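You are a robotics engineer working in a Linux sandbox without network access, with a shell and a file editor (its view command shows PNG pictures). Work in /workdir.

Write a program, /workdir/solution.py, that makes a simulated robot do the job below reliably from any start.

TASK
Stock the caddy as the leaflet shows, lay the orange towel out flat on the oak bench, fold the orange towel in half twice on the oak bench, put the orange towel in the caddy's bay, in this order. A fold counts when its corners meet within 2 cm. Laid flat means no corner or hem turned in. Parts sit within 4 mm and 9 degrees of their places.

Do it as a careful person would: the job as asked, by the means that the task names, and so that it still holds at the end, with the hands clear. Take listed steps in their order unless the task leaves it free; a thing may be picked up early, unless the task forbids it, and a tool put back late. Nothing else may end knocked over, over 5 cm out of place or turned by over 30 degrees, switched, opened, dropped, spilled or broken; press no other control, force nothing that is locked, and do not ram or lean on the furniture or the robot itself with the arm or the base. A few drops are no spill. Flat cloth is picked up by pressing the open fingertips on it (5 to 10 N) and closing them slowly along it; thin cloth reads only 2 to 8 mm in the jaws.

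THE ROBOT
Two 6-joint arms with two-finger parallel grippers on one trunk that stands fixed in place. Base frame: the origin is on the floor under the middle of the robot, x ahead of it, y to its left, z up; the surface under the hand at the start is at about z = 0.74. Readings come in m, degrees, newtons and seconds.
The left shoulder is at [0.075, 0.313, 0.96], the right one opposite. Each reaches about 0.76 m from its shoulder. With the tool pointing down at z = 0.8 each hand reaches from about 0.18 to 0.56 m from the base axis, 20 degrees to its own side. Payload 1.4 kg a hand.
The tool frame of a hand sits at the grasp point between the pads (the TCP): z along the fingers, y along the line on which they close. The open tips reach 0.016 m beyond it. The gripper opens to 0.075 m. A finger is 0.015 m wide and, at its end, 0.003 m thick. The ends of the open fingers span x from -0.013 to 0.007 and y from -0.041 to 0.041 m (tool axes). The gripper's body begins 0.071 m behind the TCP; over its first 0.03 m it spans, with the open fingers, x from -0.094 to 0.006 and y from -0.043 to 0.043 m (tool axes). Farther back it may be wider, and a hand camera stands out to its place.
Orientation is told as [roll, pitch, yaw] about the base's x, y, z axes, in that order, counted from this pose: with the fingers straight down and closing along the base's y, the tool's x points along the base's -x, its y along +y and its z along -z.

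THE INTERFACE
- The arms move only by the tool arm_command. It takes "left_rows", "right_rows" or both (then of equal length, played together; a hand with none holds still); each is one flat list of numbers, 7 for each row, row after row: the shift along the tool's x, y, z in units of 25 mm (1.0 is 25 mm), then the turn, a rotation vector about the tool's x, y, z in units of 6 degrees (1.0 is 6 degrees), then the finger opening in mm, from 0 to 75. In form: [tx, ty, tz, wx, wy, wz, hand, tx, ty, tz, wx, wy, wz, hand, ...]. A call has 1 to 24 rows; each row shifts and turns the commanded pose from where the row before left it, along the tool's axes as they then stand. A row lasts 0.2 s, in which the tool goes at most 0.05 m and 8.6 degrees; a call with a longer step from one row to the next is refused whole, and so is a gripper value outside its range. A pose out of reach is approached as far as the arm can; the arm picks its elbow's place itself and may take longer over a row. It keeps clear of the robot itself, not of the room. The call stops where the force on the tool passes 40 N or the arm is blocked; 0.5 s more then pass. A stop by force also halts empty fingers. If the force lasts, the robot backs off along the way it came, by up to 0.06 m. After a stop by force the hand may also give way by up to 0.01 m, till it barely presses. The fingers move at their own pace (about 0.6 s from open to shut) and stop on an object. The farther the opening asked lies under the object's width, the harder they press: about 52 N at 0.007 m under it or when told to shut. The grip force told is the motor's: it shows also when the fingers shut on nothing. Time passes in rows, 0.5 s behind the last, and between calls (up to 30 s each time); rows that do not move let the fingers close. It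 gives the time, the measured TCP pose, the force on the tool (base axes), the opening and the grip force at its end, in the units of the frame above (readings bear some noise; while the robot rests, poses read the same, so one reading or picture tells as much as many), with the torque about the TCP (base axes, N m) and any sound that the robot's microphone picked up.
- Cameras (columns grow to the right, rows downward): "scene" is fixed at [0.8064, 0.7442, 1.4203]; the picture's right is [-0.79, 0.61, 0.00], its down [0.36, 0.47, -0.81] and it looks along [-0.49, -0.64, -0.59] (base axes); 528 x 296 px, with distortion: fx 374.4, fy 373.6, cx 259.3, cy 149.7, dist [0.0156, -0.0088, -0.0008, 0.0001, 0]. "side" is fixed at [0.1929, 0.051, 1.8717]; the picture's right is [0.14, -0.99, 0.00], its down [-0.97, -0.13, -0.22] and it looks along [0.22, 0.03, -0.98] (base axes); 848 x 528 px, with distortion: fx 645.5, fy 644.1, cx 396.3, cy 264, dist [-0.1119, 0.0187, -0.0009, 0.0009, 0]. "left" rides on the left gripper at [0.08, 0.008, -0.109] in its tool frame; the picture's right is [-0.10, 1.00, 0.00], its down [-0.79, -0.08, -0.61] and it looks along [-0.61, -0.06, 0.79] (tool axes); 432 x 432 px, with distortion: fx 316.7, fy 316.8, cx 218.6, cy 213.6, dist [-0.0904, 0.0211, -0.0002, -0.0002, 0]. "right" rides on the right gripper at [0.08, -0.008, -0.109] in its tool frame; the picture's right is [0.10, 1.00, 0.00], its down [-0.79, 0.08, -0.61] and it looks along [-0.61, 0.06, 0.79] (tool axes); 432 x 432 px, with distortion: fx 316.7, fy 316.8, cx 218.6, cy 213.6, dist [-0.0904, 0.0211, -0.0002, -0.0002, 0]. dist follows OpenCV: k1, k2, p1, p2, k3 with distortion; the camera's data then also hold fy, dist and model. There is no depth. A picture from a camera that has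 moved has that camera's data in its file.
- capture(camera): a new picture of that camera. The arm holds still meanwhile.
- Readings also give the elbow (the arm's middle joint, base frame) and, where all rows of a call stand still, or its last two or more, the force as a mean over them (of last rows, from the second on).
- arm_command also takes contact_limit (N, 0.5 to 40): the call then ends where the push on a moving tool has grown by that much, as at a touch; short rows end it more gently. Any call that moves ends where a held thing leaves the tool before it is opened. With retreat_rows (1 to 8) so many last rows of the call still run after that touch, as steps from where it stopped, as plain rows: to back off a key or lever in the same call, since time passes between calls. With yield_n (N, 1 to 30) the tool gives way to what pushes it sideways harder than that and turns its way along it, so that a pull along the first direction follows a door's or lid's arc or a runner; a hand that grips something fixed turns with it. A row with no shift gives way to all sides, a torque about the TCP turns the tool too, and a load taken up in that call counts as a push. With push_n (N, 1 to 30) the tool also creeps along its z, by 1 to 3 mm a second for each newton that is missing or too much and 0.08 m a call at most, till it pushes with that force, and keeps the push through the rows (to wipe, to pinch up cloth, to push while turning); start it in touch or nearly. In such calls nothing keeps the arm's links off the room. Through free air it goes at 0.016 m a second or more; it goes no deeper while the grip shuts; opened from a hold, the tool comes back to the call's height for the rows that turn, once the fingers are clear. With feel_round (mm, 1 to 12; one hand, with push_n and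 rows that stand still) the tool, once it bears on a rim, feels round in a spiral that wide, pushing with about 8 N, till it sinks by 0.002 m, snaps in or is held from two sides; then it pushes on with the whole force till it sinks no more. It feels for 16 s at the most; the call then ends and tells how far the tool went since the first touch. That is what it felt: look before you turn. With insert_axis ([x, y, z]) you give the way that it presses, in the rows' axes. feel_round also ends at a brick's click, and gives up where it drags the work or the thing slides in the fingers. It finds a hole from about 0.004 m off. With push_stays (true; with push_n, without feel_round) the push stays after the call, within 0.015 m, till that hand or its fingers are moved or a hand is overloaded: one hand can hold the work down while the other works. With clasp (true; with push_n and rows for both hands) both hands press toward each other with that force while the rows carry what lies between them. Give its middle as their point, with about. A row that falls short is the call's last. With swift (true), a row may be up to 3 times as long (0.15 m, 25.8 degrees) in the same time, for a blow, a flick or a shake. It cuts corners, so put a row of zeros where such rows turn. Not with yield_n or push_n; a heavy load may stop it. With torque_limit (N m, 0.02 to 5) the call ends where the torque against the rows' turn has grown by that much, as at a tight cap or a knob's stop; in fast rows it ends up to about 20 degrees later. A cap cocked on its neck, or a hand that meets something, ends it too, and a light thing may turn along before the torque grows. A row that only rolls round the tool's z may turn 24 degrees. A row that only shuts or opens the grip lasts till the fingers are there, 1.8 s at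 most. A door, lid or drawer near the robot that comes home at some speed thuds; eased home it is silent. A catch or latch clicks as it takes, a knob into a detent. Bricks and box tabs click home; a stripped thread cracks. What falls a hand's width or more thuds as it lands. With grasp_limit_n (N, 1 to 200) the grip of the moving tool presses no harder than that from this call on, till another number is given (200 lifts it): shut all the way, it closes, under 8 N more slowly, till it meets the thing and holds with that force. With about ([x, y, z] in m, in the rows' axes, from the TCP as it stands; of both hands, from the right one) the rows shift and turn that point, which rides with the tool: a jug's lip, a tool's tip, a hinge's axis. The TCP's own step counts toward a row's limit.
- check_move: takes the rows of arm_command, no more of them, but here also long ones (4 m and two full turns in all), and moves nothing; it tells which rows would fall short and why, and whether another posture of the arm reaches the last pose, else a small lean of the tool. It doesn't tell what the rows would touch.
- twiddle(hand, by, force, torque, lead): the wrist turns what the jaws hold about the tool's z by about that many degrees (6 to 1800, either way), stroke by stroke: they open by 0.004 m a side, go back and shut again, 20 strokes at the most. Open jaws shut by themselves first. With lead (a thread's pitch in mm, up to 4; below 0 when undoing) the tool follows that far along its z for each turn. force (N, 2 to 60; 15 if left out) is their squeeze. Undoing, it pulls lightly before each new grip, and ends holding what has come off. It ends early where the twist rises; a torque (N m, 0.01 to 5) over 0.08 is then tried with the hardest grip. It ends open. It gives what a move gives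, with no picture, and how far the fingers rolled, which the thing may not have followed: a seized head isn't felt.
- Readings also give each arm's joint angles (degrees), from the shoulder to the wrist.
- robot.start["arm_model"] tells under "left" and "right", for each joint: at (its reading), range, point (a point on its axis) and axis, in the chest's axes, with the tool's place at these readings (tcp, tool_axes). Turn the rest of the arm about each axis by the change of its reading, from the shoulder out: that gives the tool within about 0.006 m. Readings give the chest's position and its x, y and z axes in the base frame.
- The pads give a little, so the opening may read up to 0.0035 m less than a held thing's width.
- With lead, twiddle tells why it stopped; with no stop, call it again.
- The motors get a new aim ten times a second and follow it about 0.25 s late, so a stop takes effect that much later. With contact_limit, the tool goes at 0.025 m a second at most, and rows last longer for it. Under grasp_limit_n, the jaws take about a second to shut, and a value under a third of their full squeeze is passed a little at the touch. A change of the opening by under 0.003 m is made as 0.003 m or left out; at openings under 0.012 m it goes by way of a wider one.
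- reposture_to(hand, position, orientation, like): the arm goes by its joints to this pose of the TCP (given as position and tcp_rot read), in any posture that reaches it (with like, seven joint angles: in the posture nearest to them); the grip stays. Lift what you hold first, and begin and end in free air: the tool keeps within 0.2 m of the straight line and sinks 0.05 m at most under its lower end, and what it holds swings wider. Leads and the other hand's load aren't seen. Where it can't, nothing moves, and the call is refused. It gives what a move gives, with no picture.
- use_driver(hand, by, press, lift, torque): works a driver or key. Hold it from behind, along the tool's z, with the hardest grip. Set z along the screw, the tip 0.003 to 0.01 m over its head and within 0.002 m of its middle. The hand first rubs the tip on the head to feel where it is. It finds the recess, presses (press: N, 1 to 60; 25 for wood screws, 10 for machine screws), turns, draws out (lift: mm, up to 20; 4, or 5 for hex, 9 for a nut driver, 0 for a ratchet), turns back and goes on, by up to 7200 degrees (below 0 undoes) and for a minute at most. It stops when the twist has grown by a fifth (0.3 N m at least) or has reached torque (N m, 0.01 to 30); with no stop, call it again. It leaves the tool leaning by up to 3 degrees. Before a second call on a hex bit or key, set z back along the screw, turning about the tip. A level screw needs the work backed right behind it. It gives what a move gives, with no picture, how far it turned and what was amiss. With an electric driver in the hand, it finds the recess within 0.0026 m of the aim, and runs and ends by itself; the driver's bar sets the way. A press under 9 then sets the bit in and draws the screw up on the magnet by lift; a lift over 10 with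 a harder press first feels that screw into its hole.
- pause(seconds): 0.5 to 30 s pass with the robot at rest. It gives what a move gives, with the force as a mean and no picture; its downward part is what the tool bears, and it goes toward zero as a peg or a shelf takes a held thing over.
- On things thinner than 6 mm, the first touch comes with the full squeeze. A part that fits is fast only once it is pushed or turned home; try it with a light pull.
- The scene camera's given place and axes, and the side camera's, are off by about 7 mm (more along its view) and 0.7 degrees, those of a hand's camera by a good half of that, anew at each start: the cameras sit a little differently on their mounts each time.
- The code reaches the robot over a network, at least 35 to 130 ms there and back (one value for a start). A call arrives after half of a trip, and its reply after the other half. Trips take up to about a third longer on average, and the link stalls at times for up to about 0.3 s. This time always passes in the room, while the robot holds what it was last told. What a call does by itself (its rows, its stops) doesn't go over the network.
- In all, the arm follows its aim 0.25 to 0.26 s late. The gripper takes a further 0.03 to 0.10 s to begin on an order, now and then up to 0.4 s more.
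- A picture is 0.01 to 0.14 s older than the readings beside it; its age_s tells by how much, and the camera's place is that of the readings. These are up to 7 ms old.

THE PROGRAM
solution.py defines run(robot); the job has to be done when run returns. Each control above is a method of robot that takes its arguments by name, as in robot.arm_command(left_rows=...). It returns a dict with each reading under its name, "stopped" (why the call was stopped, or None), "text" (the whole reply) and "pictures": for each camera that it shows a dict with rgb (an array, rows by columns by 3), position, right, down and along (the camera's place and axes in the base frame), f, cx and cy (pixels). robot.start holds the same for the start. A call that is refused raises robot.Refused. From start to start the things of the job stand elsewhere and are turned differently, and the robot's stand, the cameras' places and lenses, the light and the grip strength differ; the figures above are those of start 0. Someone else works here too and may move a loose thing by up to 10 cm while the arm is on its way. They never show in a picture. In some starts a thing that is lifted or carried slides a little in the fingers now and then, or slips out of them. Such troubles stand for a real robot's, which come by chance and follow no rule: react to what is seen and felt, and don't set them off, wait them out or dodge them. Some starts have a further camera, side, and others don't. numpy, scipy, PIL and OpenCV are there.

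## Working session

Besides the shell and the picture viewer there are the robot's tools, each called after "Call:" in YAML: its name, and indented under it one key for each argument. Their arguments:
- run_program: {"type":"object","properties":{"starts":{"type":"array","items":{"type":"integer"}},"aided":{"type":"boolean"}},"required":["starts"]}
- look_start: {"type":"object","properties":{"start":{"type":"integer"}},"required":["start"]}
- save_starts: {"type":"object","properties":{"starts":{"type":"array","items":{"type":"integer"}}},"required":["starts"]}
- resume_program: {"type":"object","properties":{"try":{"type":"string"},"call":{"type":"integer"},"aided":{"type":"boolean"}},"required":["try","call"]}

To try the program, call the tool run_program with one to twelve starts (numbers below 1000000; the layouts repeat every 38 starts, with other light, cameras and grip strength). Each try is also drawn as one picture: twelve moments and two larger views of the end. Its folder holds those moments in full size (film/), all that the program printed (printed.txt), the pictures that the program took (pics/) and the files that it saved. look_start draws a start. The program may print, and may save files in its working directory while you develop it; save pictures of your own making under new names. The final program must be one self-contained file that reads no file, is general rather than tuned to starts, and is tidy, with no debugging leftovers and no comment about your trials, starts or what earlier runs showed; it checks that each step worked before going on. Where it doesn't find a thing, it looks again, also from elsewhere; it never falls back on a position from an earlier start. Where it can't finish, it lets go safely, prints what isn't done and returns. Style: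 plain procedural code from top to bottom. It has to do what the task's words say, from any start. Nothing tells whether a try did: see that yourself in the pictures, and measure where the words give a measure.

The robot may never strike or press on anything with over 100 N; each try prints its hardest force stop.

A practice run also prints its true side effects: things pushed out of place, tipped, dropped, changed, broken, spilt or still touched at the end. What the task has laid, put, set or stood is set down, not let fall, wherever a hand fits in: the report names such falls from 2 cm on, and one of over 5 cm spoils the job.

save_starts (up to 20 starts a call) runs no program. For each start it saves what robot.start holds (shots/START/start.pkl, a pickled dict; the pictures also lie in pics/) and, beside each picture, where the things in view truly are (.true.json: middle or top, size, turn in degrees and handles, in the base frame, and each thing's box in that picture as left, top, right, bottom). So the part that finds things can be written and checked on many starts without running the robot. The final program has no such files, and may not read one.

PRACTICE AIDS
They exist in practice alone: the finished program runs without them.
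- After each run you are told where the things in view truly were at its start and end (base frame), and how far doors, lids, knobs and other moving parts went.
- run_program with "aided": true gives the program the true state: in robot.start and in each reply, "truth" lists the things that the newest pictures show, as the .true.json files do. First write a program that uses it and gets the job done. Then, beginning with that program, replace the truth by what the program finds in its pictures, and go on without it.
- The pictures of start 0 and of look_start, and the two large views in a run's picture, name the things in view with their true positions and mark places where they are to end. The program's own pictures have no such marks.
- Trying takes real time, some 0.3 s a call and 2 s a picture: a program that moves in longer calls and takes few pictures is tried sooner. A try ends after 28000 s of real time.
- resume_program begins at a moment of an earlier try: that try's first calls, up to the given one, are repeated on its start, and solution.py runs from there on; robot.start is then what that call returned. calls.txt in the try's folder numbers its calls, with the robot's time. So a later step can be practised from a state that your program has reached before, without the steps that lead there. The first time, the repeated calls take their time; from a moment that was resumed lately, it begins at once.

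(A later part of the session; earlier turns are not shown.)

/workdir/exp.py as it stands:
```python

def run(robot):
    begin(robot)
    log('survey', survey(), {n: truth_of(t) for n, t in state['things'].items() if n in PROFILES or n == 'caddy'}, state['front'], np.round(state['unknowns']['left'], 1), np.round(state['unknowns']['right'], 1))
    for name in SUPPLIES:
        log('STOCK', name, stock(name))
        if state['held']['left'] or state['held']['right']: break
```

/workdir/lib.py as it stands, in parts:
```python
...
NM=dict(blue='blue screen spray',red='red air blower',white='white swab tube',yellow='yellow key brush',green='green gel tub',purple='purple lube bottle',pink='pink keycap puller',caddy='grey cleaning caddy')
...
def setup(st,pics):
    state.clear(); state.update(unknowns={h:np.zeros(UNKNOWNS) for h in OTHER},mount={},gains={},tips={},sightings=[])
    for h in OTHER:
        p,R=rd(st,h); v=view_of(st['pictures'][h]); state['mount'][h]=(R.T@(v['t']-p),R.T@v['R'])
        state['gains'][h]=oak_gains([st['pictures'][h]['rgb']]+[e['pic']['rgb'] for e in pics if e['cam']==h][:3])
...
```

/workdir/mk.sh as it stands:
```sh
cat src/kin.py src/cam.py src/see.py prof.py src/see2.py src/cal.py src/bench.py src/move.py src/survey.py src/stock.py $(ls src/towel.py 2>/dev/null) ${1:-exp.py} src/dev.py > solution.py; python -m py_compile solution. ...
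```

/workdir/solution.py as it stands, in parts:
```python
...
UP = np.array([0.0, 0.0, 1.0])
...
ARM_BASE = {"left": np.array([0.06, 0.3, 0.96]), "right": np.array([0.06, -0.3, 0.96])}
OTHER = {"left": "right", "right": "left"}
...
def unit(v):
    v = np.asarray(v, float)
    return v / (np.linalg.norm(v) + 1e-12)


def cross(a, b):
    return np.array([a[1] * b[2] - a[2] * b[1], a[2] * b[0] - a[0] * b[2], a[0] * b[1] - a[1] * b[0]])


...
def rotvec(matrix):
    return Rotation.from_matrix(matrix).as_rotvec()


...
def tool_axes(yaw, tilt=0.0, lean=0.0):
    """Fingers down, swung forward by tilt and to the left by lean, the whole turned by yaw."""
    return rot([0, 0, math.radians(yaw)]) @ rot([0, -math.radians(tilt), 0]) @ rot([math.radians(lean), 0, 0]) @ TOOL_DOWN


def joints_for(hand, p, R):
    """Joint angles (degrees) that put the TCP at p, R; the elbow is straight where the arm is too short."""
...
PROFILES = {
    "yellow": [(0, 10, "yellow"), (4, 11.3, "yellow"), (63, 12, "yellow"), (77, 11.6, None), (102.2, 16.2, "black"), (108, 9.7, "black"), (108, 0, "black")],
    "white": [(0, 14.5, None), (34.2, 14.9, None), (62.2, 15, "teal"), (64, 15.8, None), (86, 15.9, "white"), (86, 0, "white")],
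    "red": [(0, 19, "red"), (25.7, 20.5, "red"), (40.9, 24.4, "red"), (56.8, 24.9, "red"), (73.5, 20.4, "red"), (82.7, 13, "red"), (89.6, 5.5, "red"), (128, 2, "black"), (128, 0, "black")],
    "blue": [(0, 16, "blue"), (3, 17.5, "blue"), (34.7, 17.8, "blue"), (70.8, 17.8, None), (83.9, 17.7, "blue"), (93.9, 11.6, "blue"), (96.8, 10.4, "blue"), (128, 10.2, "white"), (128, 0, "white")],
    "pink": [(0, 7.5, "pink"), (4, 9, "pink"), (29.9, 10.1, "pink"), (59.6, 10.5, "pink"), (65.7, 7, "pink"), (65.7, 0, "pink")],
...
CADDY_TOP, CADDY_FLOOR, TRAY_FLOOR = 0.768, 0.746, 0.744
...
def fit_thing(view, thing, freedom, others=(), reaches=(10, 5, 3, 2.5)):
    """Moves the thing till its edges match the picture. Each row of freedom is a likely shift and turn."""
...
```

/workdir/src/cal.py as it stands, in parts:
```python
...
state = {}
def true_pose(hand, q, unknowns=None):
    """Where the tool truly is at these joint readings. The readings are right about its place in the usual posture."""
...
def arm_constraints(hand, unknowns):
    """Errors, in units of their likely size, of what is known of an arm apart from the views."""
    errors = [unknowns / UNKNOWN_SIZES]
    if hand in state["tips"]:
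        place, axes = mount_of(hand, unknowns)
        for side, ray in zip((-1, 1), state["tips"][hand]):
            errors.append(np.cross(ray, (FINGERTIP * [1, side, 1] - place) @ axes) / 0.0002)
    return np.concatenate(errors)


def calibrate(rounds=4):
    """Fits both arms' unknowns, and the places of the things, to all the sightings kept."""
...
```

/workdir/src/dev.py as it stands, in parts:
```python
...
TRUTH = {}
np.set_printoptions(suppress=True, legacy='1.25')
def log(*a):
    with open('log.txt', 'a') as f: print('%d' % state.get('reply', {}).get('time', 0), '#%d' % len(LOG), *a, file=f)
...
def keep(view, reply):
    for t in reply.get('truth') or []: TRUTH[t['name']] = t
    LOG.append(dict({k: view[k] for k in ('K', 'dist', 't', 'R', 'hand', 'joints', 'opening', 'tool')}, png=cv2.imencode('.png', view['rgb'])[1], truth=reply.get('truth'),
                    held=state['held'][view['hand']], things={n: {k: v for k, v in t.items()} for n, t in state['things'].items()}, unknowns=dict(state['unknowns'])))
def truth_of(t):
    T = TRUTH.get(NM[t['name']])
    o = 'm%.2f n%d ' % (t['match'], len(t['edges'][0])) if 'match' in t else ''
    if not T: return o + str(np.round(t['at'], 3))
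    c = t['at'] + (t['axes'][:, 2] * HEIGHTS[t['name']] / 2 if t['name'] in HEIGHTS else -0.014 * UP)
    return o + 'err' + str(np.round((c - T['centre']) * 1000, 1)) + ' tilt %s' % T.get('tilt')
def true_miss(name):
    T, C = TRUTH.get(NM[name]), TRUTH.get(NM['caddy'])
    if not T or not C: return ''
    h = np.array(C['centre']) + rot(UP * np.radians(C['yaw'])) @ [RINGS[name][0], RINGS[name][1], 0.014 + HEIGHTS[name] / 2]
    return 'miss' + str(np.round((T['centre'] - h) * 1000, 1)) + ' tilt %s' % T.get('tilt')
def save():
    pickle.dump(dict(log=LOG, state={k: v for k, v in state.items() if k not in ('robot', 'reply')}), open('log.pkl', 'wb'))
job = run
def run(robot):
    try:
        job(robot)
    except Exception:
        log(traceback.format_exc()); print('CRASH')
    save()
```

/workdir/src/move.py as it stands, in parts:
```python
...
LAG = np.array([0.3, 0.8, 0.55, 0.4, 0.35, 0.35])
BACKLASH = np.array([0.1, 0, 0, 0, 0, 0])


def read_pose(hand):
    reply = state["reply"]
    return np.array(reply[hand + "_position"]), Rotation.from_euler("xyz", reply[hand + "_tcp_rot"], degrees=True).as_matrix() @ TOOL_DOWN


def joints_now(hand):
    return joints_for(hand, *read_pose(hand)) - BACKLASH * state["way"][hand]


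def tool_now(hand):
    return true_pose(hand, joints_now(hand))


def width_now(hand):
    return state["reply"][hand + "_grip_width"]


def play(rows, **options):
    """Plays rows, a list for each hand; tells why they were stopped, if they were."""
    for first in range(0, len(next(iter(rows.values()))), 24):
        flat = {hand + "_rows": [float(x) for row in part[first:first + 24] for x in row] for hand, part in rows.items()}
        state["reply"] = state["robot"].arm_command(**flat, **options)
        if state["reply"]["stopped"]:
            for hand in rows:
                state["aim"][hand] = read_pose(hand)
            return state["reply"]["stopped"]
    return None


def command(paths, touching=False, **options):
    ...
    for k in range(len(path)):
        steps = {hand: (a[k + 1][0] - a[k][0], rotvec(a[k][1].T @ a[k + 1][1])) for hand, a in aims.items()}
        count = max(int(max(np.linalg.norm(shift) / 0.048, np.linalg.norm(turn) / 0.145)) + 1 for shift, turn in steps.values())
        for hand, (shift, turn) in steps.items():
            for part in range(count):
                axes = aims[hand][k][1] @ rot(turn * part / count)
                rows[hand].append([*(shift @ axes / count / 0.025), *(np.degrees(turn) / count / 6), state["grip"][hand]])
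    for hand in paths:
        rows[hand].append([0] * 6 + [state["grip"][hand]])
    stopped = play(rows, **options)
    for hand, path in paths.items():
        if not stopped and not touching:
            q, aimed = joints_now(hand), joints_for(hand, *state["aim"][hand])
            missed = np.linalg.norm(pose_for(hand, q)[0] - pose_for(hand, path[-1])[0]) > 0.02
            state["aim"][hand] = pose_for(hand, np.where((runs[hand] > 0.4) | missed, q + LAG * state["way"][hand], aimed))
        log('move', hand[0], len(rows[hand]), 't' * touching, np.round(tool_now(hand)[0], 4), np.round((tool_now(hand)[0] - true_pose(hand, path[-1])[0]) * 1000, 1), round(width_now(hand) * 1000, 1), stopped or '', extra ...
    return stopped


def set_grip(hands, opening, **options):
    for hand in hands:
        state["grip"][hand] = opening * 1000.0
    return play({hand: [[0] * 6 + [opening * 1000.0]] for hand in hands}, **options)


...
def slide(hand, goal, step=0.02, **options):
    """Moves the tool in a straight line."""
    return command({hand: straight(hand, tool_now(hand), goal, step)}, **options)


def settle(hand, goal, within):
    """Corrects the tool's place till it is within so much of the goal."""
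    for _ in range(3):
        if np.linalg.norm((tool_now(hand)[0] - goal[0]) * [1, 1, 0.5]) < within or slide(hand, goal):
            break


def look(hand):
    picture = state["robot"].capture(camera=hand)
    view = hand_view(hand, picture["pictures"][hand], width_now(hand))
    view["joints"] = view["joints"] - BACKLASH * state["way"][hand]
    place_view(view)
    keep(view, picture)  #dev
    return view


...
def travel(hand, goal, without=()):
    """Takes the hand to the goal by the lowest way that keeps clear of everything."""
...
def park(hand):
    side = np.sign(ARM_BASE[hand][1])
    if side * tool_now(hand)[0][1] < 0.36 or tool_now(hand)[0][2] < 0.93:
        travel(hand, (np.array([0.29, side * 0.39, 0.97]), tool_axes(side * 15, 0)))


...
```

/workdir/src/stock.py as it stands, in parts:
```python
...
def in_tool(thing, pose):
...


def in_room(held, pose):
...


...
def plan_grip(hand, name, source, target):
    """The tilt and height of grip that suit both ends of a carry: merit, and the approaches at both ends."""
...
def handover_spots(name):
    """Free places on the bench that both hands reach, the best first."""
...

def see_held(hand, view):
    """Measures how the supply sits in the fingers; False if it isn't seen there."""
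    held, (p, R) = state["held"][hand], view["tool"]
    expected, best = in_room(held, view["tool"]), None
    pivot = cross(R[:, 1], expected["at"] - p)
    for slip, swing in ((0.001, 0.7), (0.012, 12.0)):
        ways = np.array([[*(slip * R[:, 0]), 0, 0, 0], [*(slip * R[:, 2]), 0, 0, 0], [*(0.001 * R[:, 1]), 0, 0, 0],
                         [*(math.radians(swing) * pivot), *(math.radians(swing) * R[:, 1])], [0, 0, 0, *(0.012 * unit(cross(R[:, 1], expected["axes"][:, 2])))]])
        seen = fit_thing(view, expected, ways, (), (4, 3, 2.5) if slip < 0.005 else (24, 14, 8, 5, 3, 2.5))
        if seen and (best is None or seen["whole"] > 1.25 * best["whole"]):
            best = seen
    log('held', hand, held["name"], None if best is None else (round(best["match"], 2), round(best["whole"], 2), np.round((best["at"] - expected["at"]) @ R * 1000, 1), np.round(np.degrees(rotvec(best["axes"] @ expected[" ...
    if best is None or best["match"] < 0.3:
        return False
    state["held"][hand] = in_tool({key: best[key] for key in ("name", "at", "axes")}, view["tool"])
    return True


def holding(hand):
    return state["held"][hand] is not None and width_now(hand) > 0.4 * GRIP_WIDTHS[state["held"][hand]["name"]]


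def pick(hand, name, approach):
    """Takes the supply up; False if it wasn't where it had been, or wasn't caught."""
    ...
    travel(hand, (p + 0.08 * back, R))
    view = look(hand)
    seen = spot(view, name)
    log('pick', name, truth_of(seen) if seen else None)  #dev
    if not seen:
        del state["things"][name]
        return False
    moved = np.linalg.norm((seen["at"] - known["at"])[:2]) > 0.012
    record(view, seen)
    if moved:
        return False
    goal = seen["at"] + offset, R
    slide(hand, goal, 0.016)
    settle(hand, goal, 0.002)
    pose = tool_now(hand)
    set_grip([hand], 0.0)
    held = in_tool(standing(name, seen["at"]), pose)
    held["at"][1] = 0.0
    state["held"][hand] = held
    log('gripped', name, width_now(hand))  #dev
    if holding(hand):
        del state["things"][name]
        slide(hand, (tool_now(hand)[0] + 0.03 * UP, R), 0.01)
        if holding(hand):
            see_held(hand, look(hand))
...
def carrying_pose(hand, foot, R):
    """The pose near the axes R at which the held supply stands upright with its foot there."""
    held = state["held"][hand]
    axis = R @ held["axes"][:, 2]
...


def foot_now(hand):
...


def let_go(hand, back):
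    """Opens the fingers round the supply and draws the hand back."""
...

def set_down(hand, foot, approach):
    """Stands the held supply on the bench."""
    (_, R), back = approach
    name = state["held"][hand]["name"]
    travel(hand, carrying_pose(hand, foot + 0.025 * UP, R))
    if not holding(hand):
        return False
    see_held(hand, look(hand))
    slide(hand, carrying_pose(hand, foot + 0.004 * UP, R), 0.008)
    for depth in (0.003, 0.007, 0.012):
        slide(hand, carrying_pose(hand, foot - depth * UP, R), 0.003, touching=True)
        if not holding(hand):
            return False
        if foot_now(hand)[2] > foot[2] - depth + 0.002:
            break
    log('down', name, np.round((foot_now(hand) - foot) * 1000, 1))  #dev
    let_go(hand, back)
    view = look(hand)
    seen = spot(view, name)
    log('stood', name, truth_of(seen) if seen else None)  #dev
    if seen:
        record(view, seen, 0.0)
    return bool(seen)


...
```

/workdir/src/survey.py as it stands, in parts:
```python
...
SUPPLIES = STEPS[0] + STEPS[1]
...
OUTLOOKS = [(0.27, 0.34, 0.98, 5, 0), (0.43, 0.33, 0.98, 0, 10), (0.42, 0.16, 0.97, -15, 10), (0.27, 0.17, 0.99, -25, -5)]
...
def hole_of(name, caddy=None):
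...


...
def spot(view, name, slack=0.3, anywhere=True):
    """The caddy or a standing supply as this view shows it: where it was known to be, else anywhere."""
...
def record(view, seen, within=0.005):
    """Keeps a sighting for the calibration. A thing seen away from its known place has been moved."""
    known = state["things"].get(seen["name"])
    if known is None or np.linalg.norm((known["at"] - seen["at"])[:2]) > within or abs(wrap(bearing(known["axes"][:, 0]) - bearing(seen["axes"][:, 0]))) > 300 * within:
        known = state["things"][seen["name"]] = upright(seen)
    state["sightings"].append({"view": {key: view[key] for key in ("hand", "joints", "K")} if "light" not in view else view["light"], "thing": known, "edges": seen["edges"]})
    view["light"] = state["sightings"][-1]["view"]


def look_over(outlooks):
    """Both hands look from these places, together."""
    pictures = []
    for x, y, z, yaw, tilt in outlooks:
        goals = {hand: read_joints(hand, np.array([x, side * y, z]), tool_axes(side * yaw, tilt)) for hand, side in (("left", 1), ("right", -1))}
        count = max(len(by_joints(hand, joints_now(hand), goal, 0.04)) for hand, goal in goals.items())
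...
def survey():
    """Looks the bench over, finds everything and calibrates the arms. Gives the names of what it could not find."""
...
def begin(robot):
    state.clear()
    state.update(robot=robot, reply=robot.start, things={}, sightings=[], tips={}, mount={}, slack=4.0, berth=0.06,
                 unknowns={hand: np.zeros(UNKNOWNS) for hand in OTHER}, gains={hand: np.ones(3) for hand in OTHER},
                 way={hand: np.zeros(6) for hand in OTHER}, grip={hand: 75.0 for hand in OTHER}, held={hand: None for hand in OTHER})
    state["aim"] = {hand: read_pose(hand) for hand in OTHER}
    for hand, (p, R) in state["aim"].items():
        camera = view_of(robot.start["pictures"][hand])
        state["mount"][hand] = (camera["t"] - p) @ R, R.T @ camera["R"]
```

View /workdir/v/a.png

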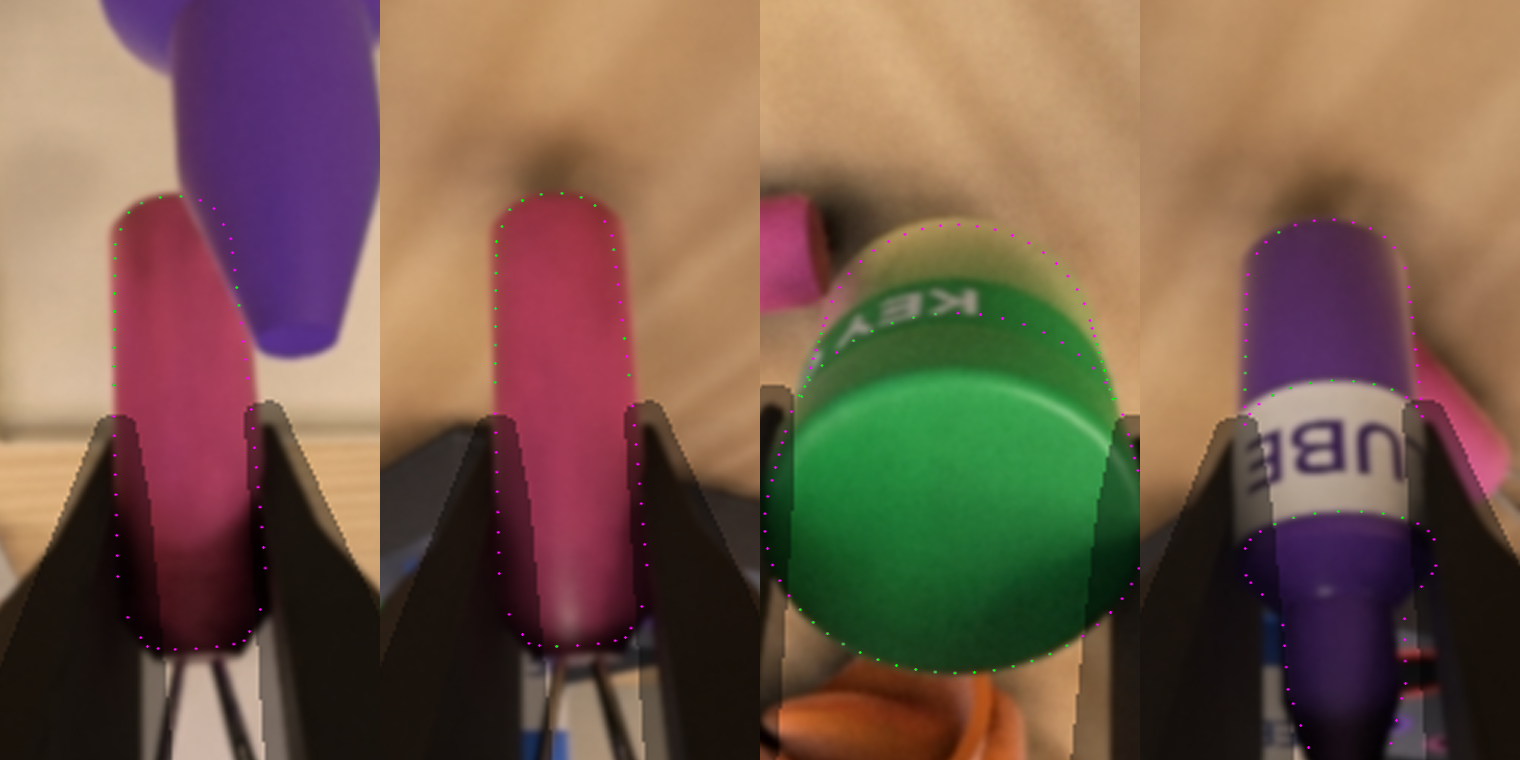

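```bash
cd /workdir
python - <<'EOF'
import re
s=open('src/move.py').read()
s=s.replace('''BACKLASH = np.array([0.1, 0, 0, 0, 0, 0])
''','''BACKLASH = np.array([0.1, 0, 0, 0, 0, 0])
STILL = [0.0] * 6
''')
s=s.replace('''    return joints_for(hand, *read_pose(hand)) - BACKLASH * state["way"][hand]
''','''    return joints_for(hand, *read_pose(hand)) + state["loose"][hand]
''')
s=s.replace('''        state["reply"] = state["robot"].arm_command(**flat, **options)
''','''        before = {hand: joints_now(hand) for hand in rows}
        state["reply"] = state["robot"].arm_command(**flat, **options)
        for hand in rows:
            state["loose"][hand] = np.clip(before[hand] - joints_for(hand, *read_pose(hand)), -BACKLASH, BACKLASH)
''')
s=s.replace('''        rows[hand].append([0] * 6 + [state["grip"][hand]])
''','''        rows[hand].append(STILL + [state["grip"][hand]])
''')
s=s.replace('''        if not stopped and not touching:
            q, aimed''','''        if not stopped and not touching:
            state["loose"][hand] = np.where(runs[hand] > 0.6, -BACKLASH * state["way"][hand], state["loose"][hand])
            q, aimed''')
s=s.replace('''    return play({hand: [[0] * 6 + [opening * 1000.0]] for hand in hands}, **options)
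''','''    return play({hand: [STILL + [opening * 1000.0]] for hand in hands}, **options)


def nudge(hand, shift):
    """Shifts the aim by a small step, with no lead for the friction. Gives how far the tool went."""
    before, start, (p, R) = joints_now(hand), tool_now(hand)[0], state["aim"][hand]
    state["aim"][hand] = p + shift, R
    play({hand: [[*(shift @ R / 0.025), 0, 0, 0, state["grip"][hand]], STILL + [state["grip"][hand]]]})
    turned = joints_now(hand) - before
    state["way"][hand] = np.where(np.abs(turned) > 0.08, np.sign(turned), state["way"][hand])
    log('nudge', hand[0], np.round(shift * 1000, 1), np.round((tool_now(hand)[0] - start) * 1000, 1), np.round(state['reply'][hand + '_contact_force'], 1), state['reply']['stopped'] or '')  #dev
    return tool_now(hand)[0] - start
''')
a=s.index('def settle'); b=s.index('def look(')
s=s[:a]+'''def settle(hand, place, within):
    """Corrects the tool's place till it is within so much of the one wanted."""
    for _ in range(6):
        off = place - tool_now(hand)[0]
        if np.linalg.norm(off * [1, 1, 0.6]) < within:
            break
        nudge(hand, np.clip(off, -0.005, 0.005))


'''+s[b:]
s=s.replace('''view["joints"] - BACKLASH * state["way"][hand]''','''view["joints"] + state["loose"][hand]''')
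open('src/move.py','w').write(s)
s=open('src/survey.py').read()
s=s.replace('''way={hand: np.zeros(6) for hand in OTHER}, grip''','''way={hand: np.zeros(6) for hand in OTHER}, loose={hand: np.zeros(6) for hand in OTHER}, touches={hand: [] for hand in OTHER},
                 stocked=[], grip''')
s=s.replace('''    view["light"] = state["sightings"][-1]["view"]
''','''    view["light"] = state["sightings"][-1]["view"]
    place_stocked()


def place_stocked():
    for name in state["stocked"]:
        state["things"][name] = {"name": name, "at": hole_of(name) - (CADDY_TOP - CADDY_FLOOR) * UP, "axes": np.eye(3), "sunk to": CADDY_TOP}
''')
open('src/survey.py','w').write(s)
s=open('src/cal.py').read()
s=s.replace('''    return np.concatenate(errors)


def calibrate''','''    for q, point, level in state["touches"][hand]:
        p, R = true_pose(hand, q, unknowns)
        errors.append([((p + R @ point)[2] - level) / 0.002])
    return np.concatenate(errors)


def calibrate''')
open('src/cal.py','w').write(s)

s=open('src/stock.py').read()
a=s.index('def see_held'); b=s.index('def holding')
s=s[:a]+'''def see_held(hand, view):
    """Measures how the supply sits in the fingers, where it may have slid down; False if it isn't seen there."""
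    held, (p, R) = state["held"][hand], view["tool"]
    expected, best = in_room(held, view["tool"]), None
    log('carried', held["name"], truth_of(expected), 'tool', np.round(np.degrees(rotvec(expected['axes']))[:2]), round(width_now(hand) * 1000, 1))  #dev
    pivot = cross(R[:, 1], expected["at"] - p)
    ways = np.array([[*(0.0007 * R[:, 0]), 0, 0, 0], [*(0.0007 * R[:, 2]), 0, 0, 0], [*(0.0007 * R[:, 1]), 0, 0, 0],
                     [*(0.008 * pivot), *(0.008 * R[:, 1])], [0, 0, 0, *(0.008 * unit(cross(R[:, 1], expected["axes"][:, 2])))]])
    others = list(state["things"].values())
    for drop in np.arange(0, 0.025, 0.004):
        seen = fit_thing(view, dict(expected, at=expected["at"] - drop * expected["axes"][:, 2]), np.vstack([ways, [*(-0.002 * (drop > 0) * UP), 0, 0, 0]]), others, (5, 3, 2.5))
        merit = seen["match"] - 0.15 * (drop > 0) if seen else 0.0
        if merit > (best[0] if best else 0.3):
            best = merit, seen
    log('held', hand, held["name"], None if best is None else (round(best[1]["match"], 2), np.round((best[1]["at"] - expected["at"]) * 1000, 1)), truth_of(best[1]) if best else '')  #dev
    if best and held["name"] != "red":
        state["held"][hand] = in_tool({key: best[1][key] for key in ("name", "at", "axes")}, view["tool"])
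    return bool(best)


'''+s[b:]
s=s.replace('''    record(view, seen)
    if moved:''','''    record(view, seen, 0.012)
    if moved:''')
s=s.replace('''    slide(hand, goal, 0.016)
    settle(hand, goal, 0.002)
    pose = tool_now(hand)
    set_grip([hand], 0.0)
''','''    slide(hand, goal, 0.016)
    settle(hand, goal[0], 0.002)
    pose = tool_now(hand)
    set_grip([hand], 0.0, grasp_limit_n=SOFT_GRIP if name == "red" else 200)
''')
s=s.replace('TILTS = ','SOFT_GRIP = 10\nTILTS = ')
a=s.index('def set_down')
s=s[:a]+'''def lower(hand, level):
    """Lowers the held supply in small steps till it rests, near that level; False if it meets nothing."""
    owed = 0.0
    while holding(hand) and foot_now(hand)[2] > level - 0.012:
        step = 0.0025 if foot_now(hand)[2] < level + 0.01 else 0.004
        owed = max(0.0, 0.9 * owed + step + nudge(hand, -step * UP)[2])
        if owed > (0.0035 if foot_now(hand)[2] < level + 0.009 else 0.009):
            if abs(foot_now(hand)[2] - level) < 0.009:
                state["touches"][hand].append((joints_now(hand), state["held"][hand]["at"], level))
            return holding(hand)
    return False


def set_down(hand, foot, approach):
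    """Stands the held supply on the bench."""
    (_, R), back = approach
    name = state["held"][hand]["name"]
    travel(hand, carrying_pose(hand, foot + 0.03 * UP, R))
    if not holding(hand):
        return False
    see_held(hand, look(hand))
    slide(hand, carrying_pose(hand, foot + 0.011 * UP, R), 0.005)
    lower(hand, foot[2])
    if not holding(hand):
        return False
    log('down', name, np.round((foot_now(hand) - foot) * 1000, 1))  #dev
    let_go(hand, back)
    calibrate(2)
    view = look(hand)
    seen = spot(view, name)
    log('stood', name, truth_of(seen) if seen else None)  #dev
    if seen:
        record(view, seen, 0.0)
    else:
        del state["things"][name]
    return bool(seen)


def steer_in(hand, hole):
    """Steers the held supply's foot down into the hole in small steps; False if it comes to rest on the rim."""
    owed = 0.0
    for count in range(24):
        off = hole - foot_now(hand)
        if off[2] > 0.006 or owed > 0.006 or not holding(hand):
            break
        aside = np.clip(off * [1, 1, 0], -0.003, 0.003) * (off[2] < 0.001 and owed < 0.003)
        step = 0.0005 if -0.0055 < off[2] < -0.002 and np.linalg.norm(aside) > 0.0009 and count < 12 else 0.0028
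        went = nudge(hand, aside - step * UP)
        owed = max(0.0, 0.9 * owed + step + went[2]) * (off[2] > -0.006)
    log('in', np.round((foot_now(hand) - hole) * 1000, 1), count)  #dev
    return holding(hand) and foot_now(hand)[2] < hole[2] - 0.005


def insert(hand, approach):
    """Stands the held supply in its ring."""
    (_, R), back = approach
    name = state["held"][hand]["name"]
    travel(hand, carrying_pose(hand, hole_of(name) + 0.024 * UP, R))
    for attempt in range(4):
        if not holding(hand):
            return False
        view = look(hand)
        see_held(hand, view)
        state["things"][name] = in_room(state["held"][hand], view["tool"])
        caddy = spot(view, "caddy")
        del state["things"][name]
        log('hover', name, truth_of(caddy) if caddy else None)  #dev
        if caddy:
            record(view, caddy, 0.008)
        hole = hole_of(name, caddy)
        slide(hand, carrying_pose(hand, hole + 0.012 * UP, R), 0.004)
        if steer_in(hand, hole):
            break
        look(hand)  #dev
        log('rim', name, truth_of(in_room(state["held"][hand], tool_now(hand))), true_miss(name))  #dev
        slide(hand, carrying_pose(hand, hole + 0.024 * UP, R), 0.008)
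    else:
        return False
    lower(hand, CADDY_FLOOR)
    log('floor', name, np.round((foot_now(hand) - hole) * 1000, 1))  #dev
    if not holding(hand):
        return False
    let_go(hand, back)
    state["stocked"].append(name)
    calibrate(2)
    place_stocked()
    look(hand)  #dev
    log('left in', name, true_miss(name))  #dev
    return True


def look_for(name):
    """Looks for a standing supply over the bench."""
    for hand in OTHER:
        park(OTHER[hand])
        side = np.sign(ARM_BASE[hand][1])
        for x, y, z, yaw, tilt in OUTLOOKS:
            travel(hand, (np.array([x, side * y, z]), tool_axes(side * yaw, tilt)))
            view = look(hand)
            seen = spot(view, name, 0.5)
            if seen:
                log('found', name, truth_of(seen))  #dev
                record(view, seen)
                return True
    return False


def stock(name):
    for attempt in range(6):
        for hand in OTHER:
            if state["held"][hand]:
                log('LOST' if not holding(hand) else 'STUCK', name, hand, state['reply']['text'][:300])  #dev
                if holding(hand):
                    return False
                state["held"][hand] = None
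                set_grip([hand], 0.075)
        if name not in state["things"] and not look_for(name):
            return False
        at, hole = state["things"][name]["at"], hole_of(name) - 0.022 * UP
        merit, here, there = plan_grip("right", name, at, hole) if at[1] < 0.25 else (0, None, None)
        if merit > 4:
            park("left")
            if pick("right", name, here) and insert("right", there):
                return True
            continue
        park("right")
        for place in handover_spots(name):
            merit, here, there = plan_grip("left", name, at, place)
            if merit > 4 and plan_grip("right", name, place, hole)[0] > 4:
                break
        else:
            return False
        if pick("left", name, here):
            set_down("left", place, there)
    return False
'''
open('src/stock.py','w').write(s)
s=open('src/dev.py').read()
s=s.replace("""    for t in reply.get('truth') or []: TRUTH[t['name']] = t
""","""    for t in reply.get('truth') or []:
        o = TRUTH.get(t['name'])
        if o and 'centre' in t and 'centre' in o and np.linalg.norm(np.subtract(t['centre'], o['centre'])) > 0.008 and t['name'] != NM.get(state.get('busy')):
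            log('MOVED', t['name'], o['centre'], t['centre'], t.get('tilt'))
        TRUTH[t['name']] = t
""")
s=s.replace("""    try:
        job(robot)""","""    t0 = time.time()
    try:
        job(robot)""").replace("    save()\n","    log('END real', round(time.time() - t0), 'cpu', round(time.process_time()))\n    save()\n")
s=s.replace("np.set_printoptions(suppress=True, legacy='1.25')","np.set_printoptions(suppress=True, legacy='1.25', linewidth=300)")
open('src/dev.py','w').write(s)
open('exp.py','w').write('''

def run(robot):
    begin(robot)
    log('survey', survey(), {n: truth_of(t) for n, t in state['things'].items() if n in PROFILES or n == 'caddy'}, state['front'])
    for name in SUPPLIES:
        state['busy'] = name
        log('STOCK', name, stock(name))
        if state['held']['left'] or state['held']['right']: break
''')
EOF
sed -i 's/tips={},sightings=\[\])/tips={},sightings=[],touches={h:[] for h in OTHER})/' lib.py; sh mk.sh; python -m pyflakes solution.py 2>/dev/null | head
```

```text
(no output)
```

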